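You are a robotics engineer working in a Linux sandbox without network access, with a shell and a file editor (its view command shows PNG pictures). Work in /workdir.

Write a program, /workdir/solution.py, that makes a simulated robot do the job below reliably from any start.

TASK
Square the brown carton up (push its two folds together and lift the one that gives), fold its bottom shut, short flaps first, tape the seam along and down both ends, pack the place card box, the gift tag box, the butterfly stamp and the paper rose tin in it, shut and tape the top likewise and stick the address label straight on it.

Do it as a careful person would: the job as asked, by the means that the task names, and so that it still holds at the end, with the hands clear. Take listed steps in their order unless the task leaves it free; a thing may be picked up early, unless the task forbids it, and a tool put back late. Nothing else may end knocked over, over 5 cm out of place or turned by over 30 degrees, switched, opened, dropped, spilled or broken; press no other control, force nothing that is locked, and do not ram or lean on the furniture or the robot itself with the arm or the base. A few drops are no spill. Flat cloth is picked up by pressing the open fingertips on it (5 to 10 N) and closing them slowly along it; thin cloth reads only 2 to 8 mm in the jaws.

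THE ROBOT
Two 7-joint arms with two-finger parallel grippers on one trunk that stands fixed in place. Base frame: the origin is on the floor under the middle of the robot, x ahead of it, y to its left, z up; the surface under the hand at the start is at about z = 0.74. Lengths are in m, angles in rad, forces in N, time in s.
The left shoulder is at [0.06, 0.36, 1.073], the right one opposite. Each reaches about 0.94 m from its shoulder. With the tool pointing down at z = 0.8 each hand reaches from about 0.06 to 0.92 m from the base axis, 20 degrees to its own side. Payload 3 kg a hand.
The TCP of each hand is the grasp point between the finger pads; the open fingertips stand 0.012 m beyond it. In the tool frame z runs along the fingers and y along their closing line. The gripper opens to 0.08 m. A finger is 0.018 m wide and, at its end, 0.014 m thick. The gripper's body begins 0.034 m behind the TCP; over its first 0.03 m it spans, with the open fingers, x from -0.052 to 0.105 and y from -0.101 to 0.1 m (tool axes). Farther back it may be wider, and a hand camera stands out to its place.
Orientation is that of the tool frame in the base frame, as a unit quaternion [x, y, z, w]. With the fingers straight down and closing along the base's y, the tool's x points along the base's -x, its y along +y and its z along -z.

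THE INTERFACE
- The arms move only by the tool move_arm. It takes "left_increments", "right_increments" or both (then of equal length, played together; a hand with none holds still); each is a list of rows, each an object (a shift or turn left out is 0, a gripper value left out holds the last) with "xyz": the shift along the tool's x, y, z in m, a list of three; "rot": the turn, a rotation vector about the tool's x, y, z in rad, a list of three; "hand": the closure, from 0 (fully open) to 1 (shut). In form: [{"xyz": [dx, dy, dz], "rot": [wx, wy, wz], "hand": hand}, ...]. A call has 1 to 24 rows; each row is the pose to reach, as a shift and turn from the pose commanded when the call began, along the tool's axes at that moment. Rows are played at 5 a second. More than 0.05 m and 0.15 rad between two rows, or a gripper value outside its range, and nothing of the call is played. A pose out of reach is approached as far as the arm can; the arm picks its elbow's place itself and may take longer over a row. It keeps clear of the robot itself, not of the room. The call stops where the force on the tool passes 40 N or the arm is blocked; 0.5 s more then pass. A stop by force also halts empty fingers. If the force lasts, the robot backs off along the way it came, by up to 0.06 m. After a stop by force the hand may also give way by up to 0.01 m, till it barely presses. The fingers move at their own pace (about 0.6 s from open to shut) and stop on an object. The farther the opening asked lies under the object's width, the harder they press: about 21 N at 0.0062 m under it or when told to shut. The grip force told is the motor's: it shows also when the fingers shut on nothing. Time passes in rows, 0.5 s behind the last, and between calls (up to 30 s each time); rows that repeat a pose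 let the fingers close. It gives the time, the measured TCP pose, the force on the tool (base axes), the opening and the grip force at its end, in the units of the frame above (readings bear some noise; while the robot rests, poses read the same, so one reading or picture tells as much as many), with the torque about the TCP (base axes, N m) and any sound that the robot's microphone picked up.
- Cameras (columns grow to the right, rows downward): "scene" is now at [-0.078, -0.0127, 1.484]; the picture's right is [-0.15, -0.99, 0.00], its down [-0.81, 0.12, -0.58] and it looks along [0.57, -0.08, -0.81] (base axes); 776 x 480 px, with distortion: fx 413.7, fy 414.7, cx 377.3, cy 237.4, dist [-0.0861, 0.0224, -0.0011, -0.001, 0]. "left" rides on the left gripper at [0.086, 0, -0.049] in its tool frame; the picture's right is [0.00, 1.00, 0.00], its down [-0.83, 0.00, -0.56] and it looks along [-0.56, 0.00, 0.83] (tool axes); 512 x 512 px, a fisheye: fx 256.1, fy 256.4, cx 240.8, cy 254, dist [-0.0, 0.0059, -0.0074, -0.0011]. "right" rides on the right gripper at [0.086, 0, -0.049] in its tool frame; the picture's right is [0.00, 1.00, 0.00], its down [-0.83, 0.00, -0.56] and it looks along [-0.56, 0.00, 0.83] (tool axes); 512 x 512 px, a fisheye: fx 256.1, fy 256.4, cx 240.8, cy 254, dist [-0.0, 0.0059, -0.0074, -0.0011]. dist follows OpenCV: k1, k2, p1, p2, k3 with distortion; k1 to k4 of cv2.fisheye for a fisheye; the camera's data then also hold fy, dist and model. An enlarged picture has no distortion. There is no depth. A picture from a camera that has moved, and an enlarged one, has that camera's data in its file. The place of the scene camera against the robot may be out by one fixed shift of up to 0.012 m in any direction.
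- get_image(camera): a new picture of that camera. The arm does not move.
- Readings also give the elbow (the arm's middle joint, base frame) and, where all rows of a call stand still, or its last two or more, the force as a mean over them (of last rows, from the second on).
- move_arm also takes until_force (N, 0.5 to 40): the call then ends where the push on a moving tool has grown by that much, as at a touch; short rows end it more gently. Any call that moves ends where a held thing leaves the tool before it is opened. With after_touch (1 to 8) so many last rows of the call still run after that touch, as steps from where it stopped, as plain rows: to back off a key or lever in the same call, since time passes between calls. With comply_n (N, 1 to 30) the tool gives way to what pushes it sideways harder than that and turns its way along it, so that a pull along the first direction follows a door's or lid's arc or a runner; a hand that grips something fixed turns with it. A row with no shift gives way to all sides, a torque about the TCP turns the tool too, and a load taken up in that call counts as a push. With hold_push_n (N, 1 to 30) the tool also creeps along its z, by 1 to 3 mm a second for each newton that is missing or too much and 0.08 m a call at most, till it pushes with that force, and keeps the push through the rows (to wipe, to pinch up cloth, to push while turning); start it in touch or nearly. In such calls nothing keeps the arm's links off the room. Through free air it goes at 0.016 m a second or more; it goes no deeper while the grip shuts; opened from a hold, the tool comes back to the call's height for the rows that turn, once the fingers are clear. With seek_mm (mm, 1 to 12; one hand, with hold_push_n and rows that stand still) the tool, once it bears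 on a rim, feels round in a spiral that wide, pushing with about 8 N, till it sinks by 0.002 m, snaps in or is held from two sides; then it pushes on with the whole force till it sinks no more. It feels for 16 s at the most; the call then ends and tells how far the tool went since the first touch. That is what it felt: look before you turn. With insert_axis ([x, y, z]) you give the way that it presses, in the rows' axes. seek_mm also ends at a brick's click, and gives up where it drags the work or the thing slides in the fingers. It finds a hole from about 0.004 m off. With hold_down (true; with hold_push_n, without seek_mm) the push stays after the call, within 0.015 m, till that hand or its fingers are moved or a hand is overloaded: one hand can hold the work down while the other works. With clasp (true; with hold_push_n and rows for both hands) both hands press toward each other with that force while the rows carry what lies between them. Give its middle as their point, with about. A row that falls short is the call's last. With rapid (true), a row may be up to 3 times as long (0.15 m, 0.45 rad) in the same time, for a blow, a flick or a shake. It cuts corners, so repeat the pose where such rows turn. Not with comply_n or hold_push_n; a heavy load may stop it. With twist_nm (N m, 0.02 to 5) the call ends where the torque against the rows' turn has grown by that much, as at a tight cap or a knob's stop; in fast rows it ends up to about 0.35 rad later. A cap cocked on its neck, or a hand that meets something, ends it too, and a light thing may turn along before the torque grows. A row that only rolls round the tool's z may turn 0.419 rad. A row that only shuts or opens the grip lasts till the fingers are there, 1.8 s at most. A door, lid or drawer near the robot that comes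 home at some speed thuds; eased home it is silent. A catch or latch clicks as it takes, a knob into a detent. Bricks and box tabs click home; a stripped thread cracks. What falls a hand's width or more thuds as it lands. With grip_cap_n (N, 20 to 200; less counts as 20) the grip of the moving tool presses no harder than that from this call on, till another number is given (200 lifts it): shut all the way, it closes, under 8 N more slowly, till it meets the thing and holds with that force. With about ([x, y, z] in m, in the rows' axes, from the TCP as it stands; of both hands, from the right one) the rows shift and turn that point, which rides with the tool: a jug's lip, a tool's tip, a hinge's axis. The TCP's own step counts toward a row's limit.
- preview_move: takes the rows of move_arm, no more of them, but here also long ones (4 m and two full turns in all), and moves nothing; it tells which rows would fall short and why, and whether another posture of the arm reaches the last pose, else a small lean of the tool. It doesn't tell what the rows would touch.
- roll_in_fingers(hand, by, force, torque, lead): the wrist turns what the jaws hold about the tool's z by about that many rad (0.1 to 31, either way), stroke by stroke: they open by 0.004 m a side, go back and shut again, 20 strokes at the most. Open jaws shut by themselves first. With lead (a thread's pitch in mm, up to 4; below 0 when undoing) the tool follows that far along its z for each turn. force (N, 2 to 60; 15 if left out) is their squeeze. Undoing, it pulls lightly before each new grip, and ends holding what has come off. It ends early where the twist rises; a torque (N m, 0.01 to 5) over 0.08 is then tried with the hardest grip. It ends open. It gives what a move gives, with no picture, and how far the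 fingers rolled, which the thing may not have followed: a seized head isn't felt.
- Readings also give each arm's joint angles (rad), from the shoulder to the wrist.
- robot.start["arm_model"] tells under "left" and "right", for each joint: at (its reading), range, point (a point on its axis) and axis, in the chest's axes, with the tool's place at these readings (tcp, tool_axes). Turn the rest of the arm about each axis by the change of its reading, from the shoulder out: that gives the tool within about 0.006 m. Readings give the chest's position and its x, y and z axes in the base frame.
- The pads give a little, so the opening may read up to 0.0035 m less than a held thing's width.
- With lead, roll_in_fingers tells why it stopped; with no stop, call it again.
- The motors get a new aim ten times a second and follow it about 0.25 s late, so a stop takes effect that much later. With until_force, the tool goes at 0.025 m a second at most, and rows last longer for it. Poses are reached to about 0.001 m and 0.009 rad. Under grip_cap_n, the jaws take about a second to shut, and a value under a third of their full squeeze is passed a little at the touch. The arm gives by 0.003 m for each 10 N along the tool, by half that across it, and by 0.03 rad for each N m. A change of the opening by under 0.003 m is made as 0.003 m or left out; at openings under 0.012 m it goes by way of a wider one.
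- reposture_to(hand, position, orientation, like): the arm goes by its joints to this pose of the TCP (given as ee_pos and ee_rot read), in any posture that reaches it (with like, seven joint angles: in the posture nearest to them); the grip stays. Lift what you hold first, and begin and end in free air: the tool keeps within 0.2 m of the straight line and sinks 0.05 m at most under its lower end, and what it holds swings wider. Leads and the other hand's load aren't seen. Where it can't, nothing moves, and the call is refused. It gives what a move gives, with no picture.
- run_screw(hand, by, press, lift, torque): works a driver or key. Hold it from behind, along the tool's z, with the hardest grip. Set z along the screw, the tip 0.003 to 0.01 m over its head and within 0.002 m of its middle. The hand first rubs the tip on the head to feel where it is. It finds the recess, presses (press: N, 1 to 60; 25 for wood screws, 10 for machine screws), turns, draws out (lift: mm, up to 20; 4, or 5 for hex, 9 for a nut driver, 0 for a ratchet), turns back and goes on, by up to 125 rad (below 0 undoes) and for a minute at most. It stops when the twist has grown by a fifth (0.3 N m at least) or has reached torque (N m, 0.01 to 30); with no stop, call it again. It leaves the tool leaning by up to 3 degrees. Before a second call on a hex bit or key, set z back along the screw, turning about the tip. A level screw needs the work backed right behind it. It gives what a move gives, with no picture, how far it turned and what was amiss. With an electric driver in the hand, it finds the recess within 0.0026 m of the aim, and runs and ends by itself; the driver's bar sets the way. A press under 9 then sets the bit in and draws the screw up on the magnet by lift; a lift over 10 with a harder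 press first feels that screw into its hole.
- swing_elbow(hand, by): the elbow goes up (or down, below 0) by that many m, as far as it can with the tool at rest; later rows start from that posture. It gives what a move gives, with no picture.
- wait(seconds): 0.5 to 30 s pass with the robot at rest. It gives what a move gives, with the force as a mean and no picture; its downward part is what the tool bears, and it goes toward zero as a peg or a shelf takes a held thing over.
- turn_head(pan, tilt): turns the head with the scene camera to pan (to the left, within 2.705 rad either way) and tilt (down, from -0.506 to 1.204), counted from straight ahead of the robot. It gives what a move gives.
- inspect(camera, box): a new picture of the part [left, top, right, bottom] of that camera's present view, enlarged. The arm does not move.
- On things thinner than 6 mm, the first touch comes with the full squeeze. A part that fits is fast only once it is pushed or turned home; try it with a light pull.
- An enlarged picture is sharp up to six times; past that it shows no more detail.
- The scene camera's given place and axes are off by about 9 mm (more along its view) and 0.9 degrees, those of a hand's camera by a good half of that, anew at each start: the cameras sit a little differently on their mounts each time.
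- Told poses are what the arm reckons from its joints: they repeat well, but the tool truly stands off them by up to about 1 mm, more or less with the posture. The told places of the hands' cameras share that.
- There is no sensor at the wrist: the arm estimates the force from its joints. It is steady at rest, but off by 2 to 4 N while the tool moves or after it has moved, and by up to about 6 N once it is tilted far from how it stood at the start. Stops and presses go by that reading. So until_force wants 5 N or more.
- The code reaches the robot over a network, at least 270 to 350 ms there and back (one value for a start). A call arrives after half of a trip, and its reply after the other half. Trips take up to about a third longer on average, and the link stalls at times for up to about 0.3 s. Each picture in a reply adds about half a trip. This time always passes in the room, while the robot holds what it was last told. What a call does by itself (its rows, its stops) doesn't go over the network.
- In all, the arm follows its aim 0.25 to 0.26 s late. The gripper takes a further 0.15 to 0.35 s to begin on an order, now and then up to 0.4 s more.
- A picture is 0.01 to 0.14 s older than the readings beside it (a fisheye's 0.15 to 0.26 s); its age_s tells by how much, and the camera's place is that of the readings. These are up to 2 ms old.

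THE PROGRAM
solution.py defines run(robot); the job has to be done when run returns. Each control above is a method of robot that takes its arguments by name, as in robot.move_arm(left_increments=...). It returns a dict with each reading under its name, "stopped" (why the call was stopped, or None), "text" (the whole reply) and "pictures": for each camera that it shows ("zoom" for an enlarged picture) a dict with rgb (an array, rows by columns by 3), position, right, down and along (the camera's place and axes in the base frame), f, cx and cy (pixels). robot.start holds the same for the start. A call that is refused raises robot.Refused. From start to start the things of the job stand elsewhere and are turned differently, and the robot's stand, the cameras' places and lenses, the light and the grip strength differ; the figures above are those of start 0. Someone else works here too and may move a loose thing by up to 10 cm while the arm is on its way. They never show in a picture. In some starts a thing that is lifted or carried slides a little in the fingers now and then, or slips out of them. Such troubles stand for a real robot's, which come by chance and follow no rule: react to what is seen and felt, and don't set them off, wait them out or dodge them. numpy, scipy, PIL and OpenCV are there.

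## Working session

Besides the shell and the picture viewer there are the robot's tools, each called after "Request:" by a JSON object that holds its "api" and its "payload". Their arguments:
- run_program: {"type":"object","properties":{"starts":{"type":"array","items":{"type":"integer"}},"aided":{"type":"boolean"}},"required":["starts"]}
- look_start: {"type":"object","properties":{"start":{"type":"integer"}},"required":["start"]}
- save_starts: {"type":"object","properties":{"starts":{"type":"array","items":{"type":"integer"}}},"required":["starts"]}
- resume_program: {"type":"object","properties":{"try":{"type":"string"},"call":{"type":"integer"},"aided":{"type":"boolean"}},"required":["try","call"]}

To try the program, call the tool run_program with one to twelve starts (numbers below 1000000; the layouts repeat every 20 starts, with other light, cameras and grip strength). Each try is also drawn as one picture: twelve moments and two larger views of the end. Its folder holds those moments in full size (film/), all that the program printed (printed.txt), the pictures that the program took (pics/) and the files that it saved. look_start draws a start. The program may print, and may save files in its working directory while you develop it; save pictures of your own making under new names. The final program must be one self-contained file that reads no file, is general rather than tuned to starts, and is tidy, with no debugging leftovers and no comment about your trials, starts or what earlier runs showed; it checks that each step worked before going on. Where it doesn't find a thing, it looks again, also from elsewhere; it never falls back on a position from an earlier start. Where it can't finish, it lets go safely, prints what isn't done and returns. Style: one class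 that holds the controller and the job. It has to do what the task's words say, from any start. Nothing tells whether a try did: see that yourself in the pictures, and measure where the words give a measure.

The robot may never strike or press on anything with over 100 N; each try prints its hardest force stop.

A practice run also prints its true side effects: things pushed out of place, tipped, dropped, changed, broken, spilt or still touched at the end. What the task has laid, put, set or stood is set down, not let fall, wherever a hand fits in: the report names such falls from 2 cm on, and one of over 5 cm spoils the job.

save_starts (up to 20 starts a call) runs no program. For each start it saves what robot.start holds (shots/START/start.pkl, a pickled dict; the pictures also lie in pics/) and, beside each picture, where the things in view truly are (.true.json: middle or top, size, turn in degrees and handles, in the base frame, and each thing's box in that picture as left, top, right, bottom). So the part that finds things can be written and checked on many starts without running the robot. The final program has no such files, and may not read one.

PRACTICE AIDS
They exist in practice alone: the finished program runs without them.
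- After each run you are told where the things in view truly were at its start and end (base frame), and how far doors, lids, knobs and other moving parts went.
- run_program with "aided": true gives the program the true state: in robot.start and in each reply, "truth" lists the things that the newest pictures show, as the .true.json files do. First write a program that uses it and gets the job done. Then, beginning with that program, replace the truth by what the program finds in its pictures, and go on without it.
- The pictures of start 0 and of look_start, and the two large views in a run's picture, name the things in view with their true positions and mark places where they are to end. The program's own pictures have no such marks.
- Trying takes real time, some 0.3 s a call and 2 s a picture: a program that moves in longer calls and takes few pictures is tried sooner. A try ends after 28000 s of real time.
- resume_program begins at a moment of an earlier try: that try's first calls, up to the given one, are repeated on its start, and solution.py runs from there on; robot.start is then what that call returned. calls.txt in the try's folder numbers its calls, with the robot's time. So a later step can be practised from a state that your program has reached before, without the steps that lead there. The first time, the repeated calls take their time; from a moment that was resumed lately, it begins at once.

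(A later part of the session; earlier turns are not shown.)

Request:
{"api": "run_program", "payload": {"starts": [20,21,22,23,24,25,26,27,28,30], "aided": true}}

```text
start 20: the program ran to its end; ended at 1293 s after 601 calls; force stops 0; side effects: oc label is still touched; picture: runs/079_start20/film.png
truly, at the start (base frame, m): brown carton middle [0.365, 0.015, 0.742], turned -88.0 degrees; place card box middle [0.489, 0.374, 0.762], turned -8.0 degrees; brown carton inside top [0.32, 0.013, 0.818], turned -88.0 degrees; gift tag box middle [0.582, 0.364, 0.76], turned -8.0 degrees; butterfly stamp middle [0.471, 0.243, 0.759], turned -3.0 degrees; paper rose tin middle [0.564, 0.23, 0.762], turned -8.0 degrees; address label middle [0.44, -0.511, 0.815], turned -108.0 degrees; carton leaflet middle [0.714, -0.139, 0.873], turned -89.0 degrees; brown carton back top flap middle [0.458, -0.132, 0.751], turned to 0.0 degrees (shut 90.0, open 0.0); brown carton back wall middle [0.369, -0.135, 0.751], turned to 178.0 degrees (shut 90.0, open 0.0); red parcel tape gun middle [0.404, -0.316, 0.769], turned 3.0 degrees; brown carton front top flap middle [0.453, 0.017, 0.742], turned to 0.0 degrees (shut 90.0, open 0.0); brown carton left top flap middle [0.448, 0.052, 0.748], turned to 0.0 degrees (shut 90.0, open 0.0); order board middle [0.527, 0.306, 0.743], turned -8.0 degrees; brown carton back bottom flap middle [0.28, -0.138, 0.751], turned to 0.0 degrees (shut 90.0, open 0.0); brown carton left wall middle [0.363, 0.05, 0.748], turned to 2.0 degrees (shut 90.0, open 0.0)
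truly, at the end (base frame, m): brown carton middle [0.492, 0.009, 0.792], turned -109.0 degrees; paper rose tin middle [0.405, 0.035, 0.819], turned 169.0 degrees; address label middle [0.59, -0.382, 1.033], turned 128.0 degrees; label feeder middle [0.464, -0.519, 0.777], turned -108.0 degrees; order board middle [0.527, 0.306, 0.743], turned -8.0 degrees; red parcel tape gun middle [0.41, -0.328, 0.769], turned -5.0 degrees; carton leaflet middle [0.714, -0.139, 0.873], turned -89.0 degrees; brown carton left top flap middle [0.443, 0.1, 0.839], turned to 90.0 degrees (shut 90.0, open 0.0); brown carton left wall middle [0.454, 0.137, 0.792], turned to 87.5 degrees (shut 90.0, open 0.0)
truly, parts that move: brown carton back top flap turns from 90 (shut) to 0 (open) degrees: 0 at the start, -86.1 to 90.3 on the way, 90.3 at the end; brown carton back wall turns from 90 (shut) to 0 (open) degrees: 178 at the start, 45.5 to 178 on the way, 92.5 at the end; brown carton front top flap turns from 90 (shut) to 0 (open) degrees: 0 at the start, -86.9 to 90.3 on the way, 90.3 at the end; brown carton left top flap turns from 90 (shut) to 0 (open) degrees: 0 at the start, 0 to 164 on the way, 90 at the end; brown carton back bottom flap turns from 90 (shut) to 0 (open) degrees: 0 at the start, 0 to 90.3 on the way, 90 at the end; brown carton left wall turns from 90 (shut) to 0 (open) degrees: 2 at the start, 2 to 134.5 on the way, 87.5 at the end; brown carton right top flap turns from 90 (shut) to 0 (open) degrees: -0 at the start, -0 to 171.5 on the way, 91.1 at the end; brown carton right wall turns from 90 (shut) to 0 (open) degrees: 2 at the start, 2 to 134.5 on the way, 87.5 at the end

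start 21: the program ran to its end; ended at 1314 s after 575 calls; force stops 0; side effects: none; picture: runs/079_start21/film.png
truly, at the start (base frame, m): brown carton middle [0.48, 0.11, 0.742], turned -83.0 degrees; place card box middle [0.427, 0.485, 0.762], turned 32.0 degrees; brown carton inside top [0.436, 0.104, 0.818], turned -83.0 degrees; gift tag box middle [0.506, 0.536, 0.76], turned 32.0 degrees; butterfly stamp middle [0.497, 0.372, 0.759], turned 37.0 degrees; paper rose tin middle [0.577, 0.421, 0.762], turned 32.0 degrees; address label middle [0.504, -0.389, 0.815], turned -130.0 degrees; brown carton back wall middle [0.499, -0.039, 0.751], turned to 178.0 degrees (shut 90.0, open 0.0); brown carton back bottom flap middle [0.411, -0.05, 0.751], turned to 0.0 degrees (shut 90.0, open 0.0); brown carton back top flap middle [0.587, -0.028, 0.751], turned to 0.0 degrees (shut 90.0, open 0.0); red parcel tape gun middle [0.475, -0.219, 0.769], turned 0.0 degrees; order board middle [0.5, 0.456, 0.743], turned 32.0 degrees; brown carton front bottom flap middle [0.392, 0.099, 0.742], turned to 0.0 degrees (shut 90.0, open 0.0); brown carton left wall middle [0.476, 0.145, 0.748], turned to 2.0 degrees (shut 90.0, open 0.0); brown carton front top flap middle [0.568, 0.121, 0.742], turned to 0.0 degrees (shut 90.0, open 0.0); brown carton left bottom flap middle [0.391, 0.134, 0.748], turned to 0.0 degrees (shut 90.0, open 0.0)
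truly, at the end (base frame, m): brown carton middle [0.552, 0.121, 0.792], turned -107.0 degrees; paper rose tin middle [0.46, 0.144, 0.819], turned -151.0 degrees; address label middle [0.51, 0.123, 0.845], turned -17.0 degrees; label feeder middle [0.524, -0.406, 0.777], turned -130.0 degrees; brown carton left top flap middle [0.501, 0.21, 0.839], turned to 90.0 degrees (shut 90.0, open 0.0); brown carton left wall middle [0.511, 0.247, 0.792], turned to 87.6 degrees (shut 90.0, open 0.0); order board middle [0.5, 0.456, 0.743], turned 32.0 degrees; brown carton front top flap middle [0.515, 0.132, 0.843], turned to 90.3 degrees (shut 90.0, open 0.0); red parcel tape gun middle [0.479, -0.223, 0.769], turned -3.0 degrees; brown carton back top flap middle [0.44, 0.149, 0.843], turned to 90.2 degrees (shut 90.0, open 0.0); brown carton back wall middle [0.403, 0.16, 0.792], turned to 92.4 degrees (shut 90.0, open 0.0); brown carton right top flap middle [0.454, 0.07, 0.839], turned to 90.9 degrees (shut 90.0, open 0.0); brown carton front bottom flap middle [0.515, 0.132, 0.742], turned to 90.0 degrees (shut 90.0, open 0.0)
truly, parts that move: brown carton back wall turns from 90 (shut) to 0 (open) degrees: 178 at the start, 46.1 to 178 on the way, 92.4 at the end; brown carton back bottom flap turns from 90 (shut) to 0 (open) degrees: 0 at the start, 0 to 90.3 on the way, 90 at the end; brown carton back top flap turns from 90 (shut) to 0 (open) degrees: 0 at the start, -86.3 to 90.3 on the way, 90.2 at the end; brown carton front bottom flap turns from 90 (shut) to 0 (open) degrees: 0 at the start, 0 to 90.3 on the way, 90 at the end; brown carton left wall turns from 90 (shut) to 0 (open) degrees: 2 at the start, 2 to 133.9 on the way, 87.6 at the end; brown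 carton front top flap turns from 90 (shut) to 0 (open) degrees: 0 at the start, -89.1 to 90.3 on the way, 90.3 at the end; brown carton left bottom flap turns from 90 (shut) to 0 (open) degrees: 0 at the start, 0 to 168.5 on the way, 89.7 at the end; brown carton left top flap turns from 90 (shut) to 0 (open) degrees: 0 at the start, 0 to 163.4 on the way, 90 at the end

start 22: the program ran to its end; ended at 1137 s after 518 calls; force stops 0; side effects: none; picture: runs/079_start22/film.png
truly, at the start (base frame, m): brown carton middle [0.574, 0.091, 0.742], turned -74.0 degrees; place card box middle [0.564, 0.461, 0.762], turned -24.0 degrees; brown carton inside top [0.531, 0.078, 0.818], turned -74.0 degrees; gift tag box middle [0.652, 0.426, 0.76], turned -24.0 degrees; butterfly stamp middle [0.511, 0.341, 0.759], turned -19.0 degrees; paper rose tin middle [0.597, 0.303, 0.762], turned -24.0 degrees; address label middle [0.543, -0.468, 0.815], turned -89.0 degrees; brown carton back wall middle [0.616, -0.053, 0.751], turned to 178.0 degrees (shut 90.0, open 0.0); brown carton back bottom flap middle [0.53, -0.078, 0.751], turned to 0.0 degrees (shut 90.0, open 0.0); red parcel tape gun middle [0.572, -0.292, 0.769], turned -2.0 degrees; brown carton back top flap middle [0.701, -0.029, 0.751], turned to 0.0 degrees (shut 90.0, open 0.0); brown carton front bottom flap middle [0.489, 0.066, 0.742], turned to 0.0 degrees (shut 90.0, open 0.0); carton leaflet middle [0.875, -0.064, 0.873], turned -80.0 degrees; brown carton left bottom flap middle [0.483, 0.101, 0.748], turned to 0.0 degrees (shut 90.0, open 0.0); brown carton left wall middle [0.565, 0.124, 0.748], turned to 2.0 degrees (shut 90.0, open 0.0); brown carton front top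 flap middle [0.66, 0.115, 0.742], turned to 0.0 degrees (shut 90.0, open 0.0)
truly, at the end (base frame, m): brown carton middle [0.62, 0.061, 0.792], turned -109.0 degrees; paper rose tin middle [0.532, 0.084, 0.819], turned 153.0 degrees; address label middle [0.543, -0.468, 0.815], turned -89.0 degrees; label feeder middle [0.569, -0.468, 0.777], turned -89.0 degrees; order board middle [0.582, 0.386, 0.743], turned -24.0 degrees; red parcel tape gun middle [0.573, -0.272, 0.769], turned 3.0 degrees; brown carton left top flap middle [0.571, 0.152, 0.839], turned to 90.3 degrees (shut 90.0, open 0.0); brown carton back top flap middle [0.508, 0.091, 0.843], turned to 90.3 degrees (shut 90.0, open 0.0); brown carton front top flap middle [0.584, 0.073, 0.843], turned to 90.3 degrees (shut 90.0, open 0.0); brown carton back wall middle [0.472, 0.104, 0.792], turned to 92.5 degrees (shut 90.0, open 0.0)
truly, parts that move: brown carton back wall turns from 90 (shut) to 0 (open) degrees: 178 at the start, 45.2 to 178 on the way, 92.5 at the end; brown carton back bottom flap turns from 90 (shut) to 0 (open) degrees: 0 at the start, 0 to 90.3 on the way, 90 at the end; brown carton back top flap turns from 90 (shut) to 0 (open) degrees: 0 at the start, -88.3 to 90.4 on the way, 90.3 at the end; brown carton front bottom flap turns from 90 (shut) to 0 (open) degrees: 0 at the start, 0 to 90.6 on the way, 90 at the end; brown carton left bottom flap turns from 90 (shut) to 0 (open) degrees: 0 at the start, 0 to 169.7 on the way, 89.7 at the end; brown carton left wall turns from 90 (shut) to 0 (open) degrees: 2 at the start, 2 to 134.8 on the way, 87.5 at the end; brown carton front top flap turns from 90 (shut) to 0 (open) degrees: 0 at the start, -89.3 to 90.3 on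 the way, 90.3 at the end; brown carton left top flap turns from 90 (shut) to 0 (open) degrees: 0 at the start, 0 to 167.9 on the way, 90.3 at the end

start 23: the program ran to its end; ended at 1120 s after 514 calls; force stops 0; side effects: none; picture: runs/079_start23/film.png
truly, at the start (base frame, m): brown carton middle [0.606, 0.066, 0.742], turned -86.0 degrees; place card box middle [0.649, 0.363, 0.762], turned 68.0 degrees; brown carton inside top [0.562, 0.063, 0.818], turned -86.0 degrees; gift tag box middle [0.681, 0.451, 0.76], turned 68.0 degrees; butterfly stamp middle [0.771, 0.313, 0.759], turned 73.0 degrees; paper rose tin middle [0.806, 0.401, 0.762], turned 68.0 degrees; address label middle [0.58, -0.53, 0.815], turned -54.0 degrees; brown carton back bottom flap middle [0.528, -0.089, 0.751], turned to 0.0 degrees (shut 90.0, open 0.0); brown carton right bottom flap middle [0.534, -0.124, 0.744], turned to -0.0 degrees (shut 90.0, open 0.0); brown carton back wall middle [0.616, -0.083, 0.751], turned to 178.0 degrees (shut 90.0, open 0.0); brown carton back top flap middle [0.705, -0.078, 0.751], turned to 0.0 degrees (shut 90.0, open 0.0); brown carton front bottom flap middle [0.518, 0.06, 0.742], turned to 0.0 degrees (shut 90.0, open 0.0); brown carton left bottom flap middle [0.519, 0.095, 0.748], turned to 0.0 degrees (shut 90.0, open 0.0); brown carton left wall middle [0.604, 0.101, 0.748], turned to 2.0 degrees (shut 90.0, open 0.0); brown carton front top flap middle [0.695, 0.072, 0.742], turned to 0.0 degrees (shut 90.0, open 0.0); brown carton left top flap middle [0.689, 0.107, 0.748], turned to 0.0 degrees (shut 90.0, open 0.0)
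truly, at the end (base frame, m): brown carton middle [0.645, 0.031, 0.792], turned -106.0 degrees; paper rose tin middle [0.553, 0.052, 0.819], turned -53.0 degrees; address label middle [0.605, 0.033, 0.845], turned -16.0 degrees; label feeder middle [0.601, -0.514, 0.777], turned -54.0 degrees; red parcel tape gun middle [0.643, -0.314, 0.769], turned 1.0 degrees; order board middle [0.724, 0.383, 0.743], turned 68.0 degrees; brown carton left top flap middle [0.591, 0.121, 0.839], turned to 90.0 degrees (shut 90.0, open 0.0); brown carton left wall middle [0.601, 0.158, 0.792], turned to 88.4 degrees (shut 90.0, open 0.0); brown carton back top flap middle [0.533, 0.059, 0.843], turned to 90.2 degrees (shut 90.0, open 0.0); brown carton front top flap middle [0.608, 0.042, 0.843], turned to 90.3 degrees (shut 90.0, open 0.0)
truly, parts that move: brown carton back bottom flap turns from 90 (shut) to 0 (open) degrees: 0 at the start, -1.5 to 90.3 on the way, 90 at the end; brown carton right bottom flap turns from 90 (shut) to 0 (open) degrees: -0 at the start, -0 to 165 on the way, 89.7 at the end; brown carton back wall turns from 90 (shut) to 0 (open) degrees: 178 at the start, 45.2 to 178 on the way, 91.6 at the end; brown carton back top flap turns from 90 (shut) to 0 (open) degrees: 0 at the start, -85.6 to 90.3 on the way, 90.2 at the end; brown carton front bottom flap turns from 90 (shut) to 0 (open) degrees: 0 at the start, -1.5 to 90.3 on the way, 90 at the end; brown carton left bottom flap turns from 90 (shut) to 0 (open) degrees: 0 at the start, 0 to 168.2 on the way, 89.7 at the end; brown carton left wall turns from 90 (shut) to 0 (open) degrees: 2 at the start, 2 to 134.8 on the way, 88.4 at the end; brown carton front top flap turns from 90 (shut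) to 0 (open) degrees: 0 at the start, -85.3 to 90.3 on the way, 90.3 at the end

start 24: the program ran to its end; ended at 1304 s after 584 calls; force stops 0; side effects: none; picture: runs/079_start24/film.png
truly, at the start (base frame, m): brown carton middle [0.508, 0.091, 0.742], turned -71.0 degrees; place card box middle [0.56, 0.461, 0.762], turned 29.0 degrees; brown carton inside top [0.465, 0.077, 0.818], turned -71.0 degrees; gift tag box middle [0.641, 0.509, 0.76], turned 29.0 degrees; butterfly stamp middle [0.623, 0.346, 0.759], turned 34.0 degrees; paper rose tin middle [0.706, 0.391, 0.762], turned 29.0 degrees; address label middle [0.627, -0.475, 0.815], turned -59.0 degrees; brown carton back wall middle [0.556, -0.05, 0.751], turned to 178.0 degrees (shut 90.0, open 0.0); brown carton back top flap middle [0.64, -0.022, 0.751], turned to 0.0 degrees (shut 90.0, open 0.0); brown carton back bottom flap middle [0.472, -0.079, 0.751], turned to 0.0 degrees (shut 90.0, open 0.0); brown carton front top flap middle [0.592, 0.12, 0.742], turned to 0.0 degrees (shut 90.0, open 0.0); brown carton left wall middle [0.496, 0.125, 0.748], turned to 2.0 degrees (shut 90.0, open 0.0); brown carton left top flap middle [0.577, 0.152, 0.748], turned to 0.0 degrees (shut 90.0, open 0.0); brown carton front bottom flap middle [0.424, 0.063, 0.742], turned to 0.0 degrees (shut 90.0, open 0.0); brown carton left bottom flap middle [0.416, 0.097, 0.748], turned to 0.0 degrees (shut 90.0, open 0.0); red parcel tape gun middle [0.582, -0.285, 0.769], turned 5.0 degrees
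truly, at the end (base frame, m): brown carton middle [0.593, 0.08, 0.792], turned -107.0 degrees; paper rose tin middle [0.508, 0.103, 0.819], turned -154.0 degrees; address label middle [0.397, 0.327, 0.74], turned -119.0 degrees; label feeder middle [0.649, -0.462, 0.777], turned -59.0 degrees; red parcel tape gun middle [0.584, -0.277, 0.769], turned 4.0 degrees; brown carton left top flap middle [0.542, 0.171, 0.839], turned to 90.0 degrees (shut 90.0, open 0.0); order board middle [0.631, 0.43, 0.743], turned 29.0 degrees; brown carton left wall middle [0.553, 0.208, 0.792], turned to 88.2 degrees (shut 90.0, open 0.0); brown carton front top flap middle [0.557, 0.091, 0.843], turned to 90.3 degrees (shut 90.0, open 0.0); brown carton back top flap middle [0.482, 0.11, 0.843], turned to 90.3 degrees (shut 90.0, open 0.0); brown carton back wall middle [0.445, 0.122, 0.792], turned to 91.8 degrees (shut 90.0, open 0.0)
truly, parts that move: brown carton back wall turns from 90 (shut) to 0 (open) degrees: 178 at the start, 45.6 to 178 on the way, 91.8 at the end; brown carton back top flap turns from 90 (shut) to 0 (open) degrees: 0 at the start, -86.8 to 90.3 on the way, 90.3 at the end; brown carton back bottom flap turns from 90 (shut) to 0 (open) degrees: 0 at the start, 0 to 90.4 on the way, 90 at the end; brown carton front top flap turns from 90 (shut) to 0 (open) degrees: 0 at the start, -86.6 to 90.3 on the way, 90.3 at the end; brown carton left wall turns from 90 (shut) to 0 (open) degrees: 2 at the start, 2 to 134.4 on the way, 88.2 at the end; brown carton left top flap turns from 90 (shut) to 0 (open) degrees: 0 at the start, 0 to 166.6 on the way, 90 at the end; brown carton front bottom flap turns from 90 (shut) to 0 (open) degrees: 0 at the start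, 0 to 90.4 on the way, 90 at the end; brown carton left bottom flap turns from 90 (shut) to 0 (open) degrees: 0 at the start, 0 to 172 on the way, 89.7 at the end

start 25: the program ran to its end; ended at 832 s after 354 calls; force stops 0; side effects: none; picture: runs/079_start25/film.png
truly, at the start (base frame, m): brown carton middle [0.494, 0.221, 0.742], turned -97.0 degrees; place card box middle [0.544, 0.445, 0.762], turned -170.0 degrees; brown carton inside top [0.449, 0.227, 0.818], turned -97.0 degrees; gift tag box middle [0.452, 0.427, 0.76], turned -170.0 degrees; butterfly stamp middle [0.522, 0.576, 0.759], turned -165.0 degrees; paper rose tin middle [0.429, 0.56, 0.762], turned -170.0 degrees; address label middle [0.433, -0.347, 0.815], turned -128.0 degrees; brown carton back top flap middle [0.564, 0.062, 0.751], turned to 0.0 degrees (shut 90.0, open 0.0); brown carton back wall middle [0.476, 0.073, 0.751], turned to 178.0 degrees (shut 90.0, open 0.0); brown carton back bottom flap middle [0.387, 0.083, 0.751], turned to 0.0 degrees (shut 90.0, open 0.0); red parcel tape gun middle [0.504, -0.174, 0.769], turned 10.0 degrees; carton leaflet middle [0.797, 0.157, 0.873], turned -86.0 degrees; brown carton front top flap middle [0.582, 0.211, 0.742], turned to 0.0 degrees (shut 90.0, open 0.0); brown carton left top flap middle [0.582, 0.246, 0.748], turned to 0.0 degrees (shut 90.0, open 0.0); brown carton left wall middle [0.498, 0.256, 0.748], turned to 2.0 degrees (shut 90.0, open 0.0); order board middle [0.488, 0.499, 0.743], turned -170.0 degrees
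truly, at the end (base frame, m): brown carton middle [0.379, 0.175, 0.792], turned 75.0 degrees; place card box middle [0.544, 0.445, 0.762], turned -170.0 degrees; brown carton inside top [0.453, 0.155, 0.748], turned 75.0 degrees; gift tag box middle [0.452, 0.427, 0.76], turned -170.0 degrees; butterfly stamp middle [0.522, 0.576, 0.759], turned -165.0 degrees; paper rose tin middle [0.429, 0.56, 0.762], turned -170.0 degrees; address label middle [0.433, -0.347, 0.815], turned -128.0 degrees; brown carton right top flap middle [0.483, 0.266, 0.877], turned to 1.4 degrees (shut 90.0, open 0.0); red parcel tape gun middle [0.518, -0.251, 0.786], turned -15.0 degrees; label feeder middle [0.454, -0.363, 0.777], turned -128.0 degrees; brown carton right wall middle [0.483, 0.267, 0.792], turned to 87.5 degrees (shut 90.0, open 0.0); brown carton back top flap middle [0.555, 0.135, 0.871], turned to -43.7 degrees (shut 90.0, open 0.0); order board middle [0.488, 0.499, 0.743], turned -170.0 degrees; brown carton front top flap middle [0.354, 0.182, 0.871], turned to -43.2 degrees (shut 90.0, open 0.0); brown carton back wall middle [0.529, 0.142, 0.792], turned to 92.5 degrees (shut 90.0, open 0.0); brown carton right bottom flap middle [0.475, 0.229, 0.746], turned to 89.9 degrees (shut 90.0, open 0.0)
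truly, parts that move: brown carton back top flap turns from 90 (shut) to 0 (open) degrees: 0 at the start, -87.3 to 1 on the way, -43.7 at the end; brown carton back wall turns from 90 (shut) to 0 (open) degrees: 178 at the start, 46.1 to 178 on the way, 92.5 at the end; brown carton back bottom flap turns from 90 (shut) to 0 (open) degrees: 0 at the start, 0 to 90.3 on the way, 90.1 at the end; brown carton front top flap turns from 90 (shut) to 0 (open) degrees: 0 at the start, -86.5 to 1.2 on the way, -43.2 at the end; brown carton left top flap turns from 90 (shut) to 0 (open) degrees: 0 at the start, 0 to 1.3 on the way, 1.3 at the end; brown carton left wall turns from 90 (shut) to 0 (open) degrees: 2 at the start, 2 to 133.9 on the way, 87.5 at the end; brown carton left bottom flap turns from 90 (shut) to 0 (open) degrees: 0 at the start, 0 to 169.9 on the way, 89.9 at the end; brown carton front bottom flap turns from 90 (shut) to 0 (open) degrees: 0 at the start, 0 to 90.3 on the way, 90.2 at the end

start 26: the program ran to its end; ended at 1102 s after 515 calls; force stops 0; side effects: none; picture: runs/079_start26/film.png
truly, at the start (base frame, m): brown carton middle [0.59, 0.061, 0.742], turned -88.0 degrees; place card box middle [0.641, 0.423, 0.762], turned -14.0 degrees; brown carton inside top [0.545, 0.06, 0.818], turned -88.0 degrees; gift tag box middle [0.733, 0.404, 0.76], turned -14.0 degrees; butterfly stamp middle [0.61, 0.295, 0.759], turned -9.0 degrees; paper rose tin middle [0.701, 0.272, 0.762], turned -14.0 degrees; address label middle [0.587, -0.505, 0.815], turned -124.0 degrees; brown carton back wall middle [0.594, -0.088, 0.751], turned to 178.0 degrees (shut 90.0, open 0.0); brown carton back bottom flap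 middle [0.505, -0.091, 0.751], turned to 0.0 degrees (shut 90.0, open 0.0); brown carton back top flap middle [0.683, -0.086, 0.751], turned to 0.0 degrees (shut 90.0, open 0.0); order board middle [0.672, 0.352, 0.743], turned -14.0 degrees; brown carton front bottom flap middle [0.501, 0.059, 0.742], turned to 0.0 degrees (shut 90.0, open 0.0); brown carton left wall middle [0.589, 0.096, 0.748], turned to 2.0 degrees (shut 90.0, open 0.0); brown carton left bottom flap middle [0.504, 0.094, 0.748], turned to 0.0 degrees (shut 90.0, open 0.0); brown carton front top flap middle [0.679, 0.064, 0.742], turned to 0.0 degrees (shut 90.0, open 0.0); brown carton left top flap middle [0.674, 0.099, 0.748], turned to 0.0 degrees (shut 90.0, open 0.0)
truly, at the end (base frame, m): brown carton middle [0.645, 0.021, 0.792], turned -107.0 degrees; paper rose tin middle [0.554, 0.044, 0.819], turned 164.0 degrees; address label middle [0.603, 0.027, 0.845], turned -17.0 degrees; red parcel tape gun middle [0.615, -0.325, 0.769], turned -11.0 degrees; label feeder middle [0.609, -0.519, 0.777], turned -124.0 degrees; order board middle [0.672, 0.352, 0.743], turned -14.0 degrees; brown carton left top flap middle [0.594, 0.11, 0.839], turned to 90.0 degrees (shut 90.0, open 0.0); brown carton left wall middle [0.603, 0.147, 0.792], turned to 87.5 degrees (shut 90.0, open 0.0); brown carton back top flap middle [0.533, 0.048, 0.843], turned to 90.2 degrees (shut 90.0, open 0.0); brown carton front top flap middle [0.608, 0.032, 0.843], turned to 90.3 degrees (shut 90.0, open 0.0); brown carton right wall middle [0.538, -0.067, 0.792], turned to 87.5 degrees (shut 90.0, open 0.0); brown carton right top flap middle [0.548, -0.03, 0.839], turned to 90.5 degrees (shut 90.0, open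 0.0)
truly, parts that move: brown carton back wall turns from 90 (shut) to 0 (open) degrees: 178 at the start, 45.9 to 178 on the way, 92.5 at the end; brown carton back bottom flap turns from 90 (shut) to 0 (open) degrees: 0 at the start, 0 to 90.3 on the way, 90 at the end; brown carton back top flap turns from 90 (shut) to 0 (open) degrees: 0 at the start, -86.4 to 90.3 on the way, 90.2 at the end; brown carton front bottom flap turns from 90 (shut) to 0 (open) degrees: 0 at the start, 0 to 90.3 on the way, 90 at the end; brown carton left wall turns from 90 (shut) to 0 (open) degrees: 2 at the start, 2 to 134.1 on the way, 87.5 at the end; brown carton left bottom flap turns from 90 (shut) to 0 (open) degrees: 0 at the start, 0 to 168.5 on the way, 89.7 at the end; brown carton front top flap turns from 90 (shut) to 0 (open) degrees: 0 at the start, -88.4 to 90.3 on the way, 90.3 at the end; brown carton left top flap turns from 90 (shut) to 0 (open) degrees: 0 at the start, 0 to 169.1 on the way, 90 at the end

start 27: the program ran to its end; ended at 1243 s after 553 calls; force stops 0; side effects: oc label is still touched; picture: runs/079_start27/film.png
truly, at the start (base frame, m): brown carton middle [0.51, 0.07, 0.742], turned -90.0 degrees; place card box middle [0.523, 0.368, 0.762], turned 101.0 degrees; brown carton inside top [0.465, 0.07, 0.818], turned -90.0 degrees; gift tag box middle [0.502, 0.46, 0.76], turned 101.0 degrees; butterfly stamp middle [0.653, 0.393, 0.759], turned 106.0 degrees; paper rose tin middle [0.635, 0.486, 0.762], turned 101.0 degrees; address label middle [0.544, -0.435, 0.815], turned -90.0 degrees; order board middle [0.575, 0.426, 0.743], turned 101.0 degrees; brown carton back bottom flap middle [0.421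, -0.08, 0.751], turned to 0.0 degrees (shut 90.0, open 0.0); brown carton back wall middle [0.51, -0.08, 0.751], turned to 178.0 degrees (shut 90.0, open 0.0); brown carton front bottom flap middle [0.421, 0.07, 0.742], turned to 0.0 degrees (shut 90.0, open 0.0); brown carton left bottom flap middle [0.425, 0.105, 0.748], turned to 0.0 degrees (shut 90.0, open 0.0); brown carton left wall middle [0.51, 0.105, 0.748], turned to 2.0 degrees (shut 90.0, open 0.0); brown carton back top flap middle [0.599, -0.08, 0.751], turned to 0.0 degrees (shut 90.0, open 0.0); brown carton front top flap middle [0.599, 0.07, 0.742], turned to 0.0 degrees (shut 90.0, open 0.0); brown carton left top flap middle [0.595, 0.105, 0.748], turned to 0.0 degrees (shut 90.0, open 0.0)
truly, at the end (base frame, m): brown carton middle [0.628, 0.092, 0.792], turned -107.0 degrees; address label middle [0.609, -0.371, 1.032], turned -96.0 degrees; label feeder middle [0.569, -0.435, 0.777], turned -90.0 degrees; brown carton left top flap middle [0.576, 0.182, 0.839], turned to 90.0 degrees (shut 90.0, open 0.0); red parcel tape gun middle [0.519, -0.283, 0.769], turned -1.0 degrees; order board middle [0.575, 0.426, 0.743], turned 101.0 degrees; brown carton left wall middle [0.586, 0.219, 0.792], turned to 88.2 degrees (shut 90.0, open 0.0); brown carton back top flap middle [0.516, 0.12, 0.843], turned to 90.2 degrees (shut 90.0, open 0.0); brown carton front top flap middle [0.592, 0.102, 0.843], turned to 90.3 degrees (shut 90.0, open 0.0); brown carton back wall middle [0.48, 0.131, 0.792], turned to 91.8 degrees (shut 90.0, open 0.0); brown carton right top flap middle [0.532, 0.041, 0.839], turned to 90.4 degrees (shut 90.0, open 0.0); brown carton back bottom flap middle [0.516, 0.12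, 0.742], turned to 90.0 degrees (shut 90.0, open 0.0)
truly, parts that move: brown carton back bottom flap turns from 90 (shut) to 0 (open) degrees: 0 at the start, 0 to 90.3 on the way, 90 at the end; brown carton back wall turns from 90 (shut) to 0 (open) degrees: 178 at the start, 45.4 to 178 on the way, 91.8 at the end; brown carton front bottom flap turns from 90 (shut) to 0 (open) degrees: 0 at the start, 0 to 90.4 on the way, 90 at the end; brown carton left bottom flap turns from 90 (shut) to 0 (open) degrees: 0 at the start, 0 to 171.8 on the way, 89.7 at the end; brown carton left wall turns from 90 (shut) to 0 (open) degrees: 2 at the start, 2 to 134.6 on the way, 88.2 at the end; brown carton back top flap turns from 90 (shut) to 0 (open) degrees: 0 at the start, -85.8 to 90.3 on the way, 90.2 at the end; brown carton front top flap turns from 90 (shut) to 0 (open) degrees: 0 at the start, -85.7 to 90.3 on the way, 90.3 at the end; brown carton left top flap turns from 90 (shut) to 0 (open) degrees: 0 at the start, 0 to 164.1 on the way, 90 at the end

start 28: the program ran to its end; ended at 1147 s after 511 calls; force stops 0; side effects: none; picture: runs/079_start28/film.png
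truly, at the start (base frame, m): place card box middle [0.566, 0.493, 0.762], turned -17.0 degrees; brown carton inside top [0.545, 0.115, 0.818], turned -121.0 degrees; gift tag box middle [0.657, 0.468, 0.76], turned -17.0 degrees; butterfly stamp middle [0.528, 0.366, 0.759], turned -12.0 degrees; paper rose tin middle [0.618, 0.339, 0.762], turned -17.0 degrees; address label middle [0.521, -0.468, 0.815], turned -83.0 degrees; brown carton back top flap middle [0.583, -0.082, 0.751], turned to 0.0 degrees (shut 90.0, open 0.0); brown carton front top flap middle [0.66, 0.046, 0.742], turned to 0.0 degrees (shut 90.0, open 0.0); brown carton left top flap middle [0.674, 0.079, 0.748], turned to 0.0 degrees (shut 90.0, open 0.0); order board middle [0.593, 0.42, 0.743], turned -17.0 degrees; carton leaflet middle [0.897, 0.047, 0.873], turned -90.0 degrees; brown carton back wall middle [0.506, -0.037, 0.751], turned to 178.0 degrees (shut 90.0, open 0.0); brown carton left wall middle [0.601, 0.122, 0.748], turned to 2.0 degrees (shut 90.0, open 0.0); brown carton left bottom flap middle [0.528, 0.166, 0.748], turned to 0.0 degrees (shut 90.0, open 0.0); brown carton front bottom flap middle [0.507, 0.138, 0.742], turned to 0.0 degrees (shut 90.0, open 0.0); red parcel tape gun middle [0.567, -0.263, 0.769], turned 7.0 degrees
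truly, at the end (base frame, m): brown carton middle [0.593, 0.065, 0.792], turned -107.0 degrees; paper rose tin middle [0.506, 0.091, 0.819], turned 159.0 degrees; address label middle [0.521, -0.468, 0.815], turned -83.0 degrees; label feeder middle [0.547, -0.465, 0.777], turned -83.0 degrees; order board middle [0.593, 0.42, 0.743], turned -17.0 degrees; red parcel tape gun middle [0.57, -0.266, 0.769], turned 2.0 degrees; brown carton left top flap middle [0.542, 0.155, 0.839], turned to 90.0 degrees (shut 90.0, open 0.0); brown carton front top flap middle [0.557, 0.076, 0.843], turned to 90.3 degrees (shut 90.0, open 0.0); brown carton back top flap middle [0.482, 0.095, 0.843], turned to 90.3 degrees (shut 90.0, open 0.0); brown carton back wall middle [0.445, 0.106, 0.792], turned to 91.6 degrees (shut 90.0, open 0.0)
truly, parts that move: brown carton back top flap turns from 90 (shut) to 0 (open) degrees: 0 at the start, -85.3 to 90.3 on the way, 90.3 at the end; brown carton front top flap turns from 90 (shut) to 0 (open) degrees: 0 at the start, -87.2 to 90.3 on the way, 90.3 at the end; brown carton left top flap turns from 90 (shut) to 0 (open) degrees: 0 at the start, 0 to 169.3 on the way, 90 at the end; brown carton back wall turns from 90 (shut) to 0 (open) degrees: 178 at the start, 45.2 to 178 on the way, 91.6 at the end; brown carton left wall turns from 90 (shut) to 0 (open) degrees: 2 at the start, 2 to 134.8 on the way, 88.4 at the end; brown carton left bottom flap turns from 90 (shut) to 0 (open) degrees: 0 at the start, 0 to 172 on the way, 89.7 at the end; brown carton front bottom flap turns from 90 (shut) to 0 (open) degrees: 0 at the start, 0 to 90.4 on the way, 90 at the end; brown carton right top flap turns from 90 (shut) to 0 (open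) degrees: -0 at the start, -0 to 165.4 on the way, 90 at the end

start 30: the program ran to its end; ended at 328 s after 147 calls; force stops 0; side effects: none; picture: runs/079_start30/film.png
truly, at the start (base frame, m): brown carton middle [0.439, 0.207, 0.742], turned -79.0 degrees; place card box middle [0.639, 0.53, 0.762], turned -140.0 degrees; brown carton inside top [0.395, 0.198, 0.818], turned -79.0 degrees; gift tag box middle [0.569, 0.467, 0.76], turned -140.0 degrees; butterfly stamp middle [0.554, 0.631, 0.759], turned -135.0 degrees; paper rose tin middle [0.482, 0.57, 0.762], turned -140.0 degrees; address label middle [0.406, -0.306, 0.815], turned -82.0 degrees; brown carton back wall middle [0.468, 0.06, 0.751], turned to 178.0 degrees (shut 90.0, open 0.0); brown carton back top flap middle [0.555, 0.077, 0.751], turned to -0.0 degrees (shut 90.0, open 0.0); brown carton back bottom flap middle [0.381, 0.042, 0.751], turned to 0.0 degrees (shut 90.0, open 0.0); carton leaflet middle [0.705, 0.156, 0.873], turned -89.0 degrees; red parcel tape gun middle [0.414, -0.124, 0.769], turned -12.0 degrees; brown carton front top flap middle [0.526, 0.224, 0.742], turned to 0.0 degrees (shut 90.0, open 0.0); brown carton left wall middle [0.432, 0.241, 0.748], turned to 2.0 degrees (shut 90.0, open 0.0); brown carton front bottom flap middle [0.352, 0.189, 0.742], turned to 0.0 degrees (shut 90.0, open 0.0); brown carton left top flap middle [0.515, 0.258, 0.748], turned to 0.0 degrees (shut 90.0, open 0.0)
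truly, at the end (base frame, m): brown carton middle [0.357, 0.229, 0.866], turned -105.0 degrees; place card box middle [0.639, 0.53, 0.762], turned -140.0 degrees; gift tag box middle [0.569, 0.467, 0.76], turned -140.0 degrees; butterfly stamp middle [0.554, 0.631, 0.759], turned -135.0 degrees; paper rose tin middle [0.482, 0.57, 0.762], turned -140.0 degrees; address label middle [0.406, -0.306, 0.815], turned -82.0 degrees; brown carton left bottom flap middle [0.448, 0.277, 0.912], turned to 91.1 degrees (shut 90.0, open 0.0); brown carton back bottom flap middle [0.473, 0.19, 0.94], turned to 53.3 degrees (shut 90.0, open 0.0); brown carton front bottom flap middle [0.386, 0.221, 0.94], turned to 53.3 degrees (shut 90.0, open 0.0); brown carton back wall middle [0.503, 0.182, 0.866], turned to 92.6 degrees (shut 90.0, open 0.0); brown carton left top flap middle [0.459, 0.313, 0.782], turned to 0.0 degrees (shut 90.0, open 0.0); label feeder middle [0.432, -0.302, 0.777], turned -82.0 degrees; brown carton right bottom flap middle [0.412, 0.134, 0.914], turned to 89.2 degrees (shut 90.0, open 0.0); carton leaflet middle [0.705, 0.156, 0.873], turned -89.0 degrees; order board middle [0.563, 0.547, 0.743], turned -140.0 degrees; brown carton back top flap middle [0.502, 0.182, 0.778], turned to 0.9 degrees (shut 90.0, open 0.0)
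truly, parts that move: brown carton back wall turns from 90 (shut) to 0 (open) degrees: 178 at the start, 45.7 to 178 on the way, 92.6 at the end; brown carton back top flap turns from 90 (shut) to 0 (open) degrees: -0 at the start, -0.1 to 0.9 on the way, 0.9 at the end; brown carton back bottom flap turns from 90 (shut) to 0 (open) degrees: 0 at the start, 0 to 90.3 on the way, 53.3 at the end; brown carton front top flap turns from 90 (shut) to 0 (open) degrees: 0 at the start, 0 to 1 on the way, 0.9 at the end; brown carton left wall turns from 90 (shut) to 0 (open) degrees: 2 at the start, 2 to 134.3 on the way, 87.4 at the end; brown carton front bottom flap turns from 90 (shut) to 0 (open) degrees: 0 at the start, 0 to 90.3 on the way, 53.3 at the end; brown carton left top flap turns from 90 (shut) to 0 (open) degrees: 0 at the start, 0 to 0 on the way, 0 at the end; brown carton right bottom flap turns from 90 (shut) to 0 (open) degrees: -0 at the start, -0 to 165.1 on the way, 89.2 at the end
```

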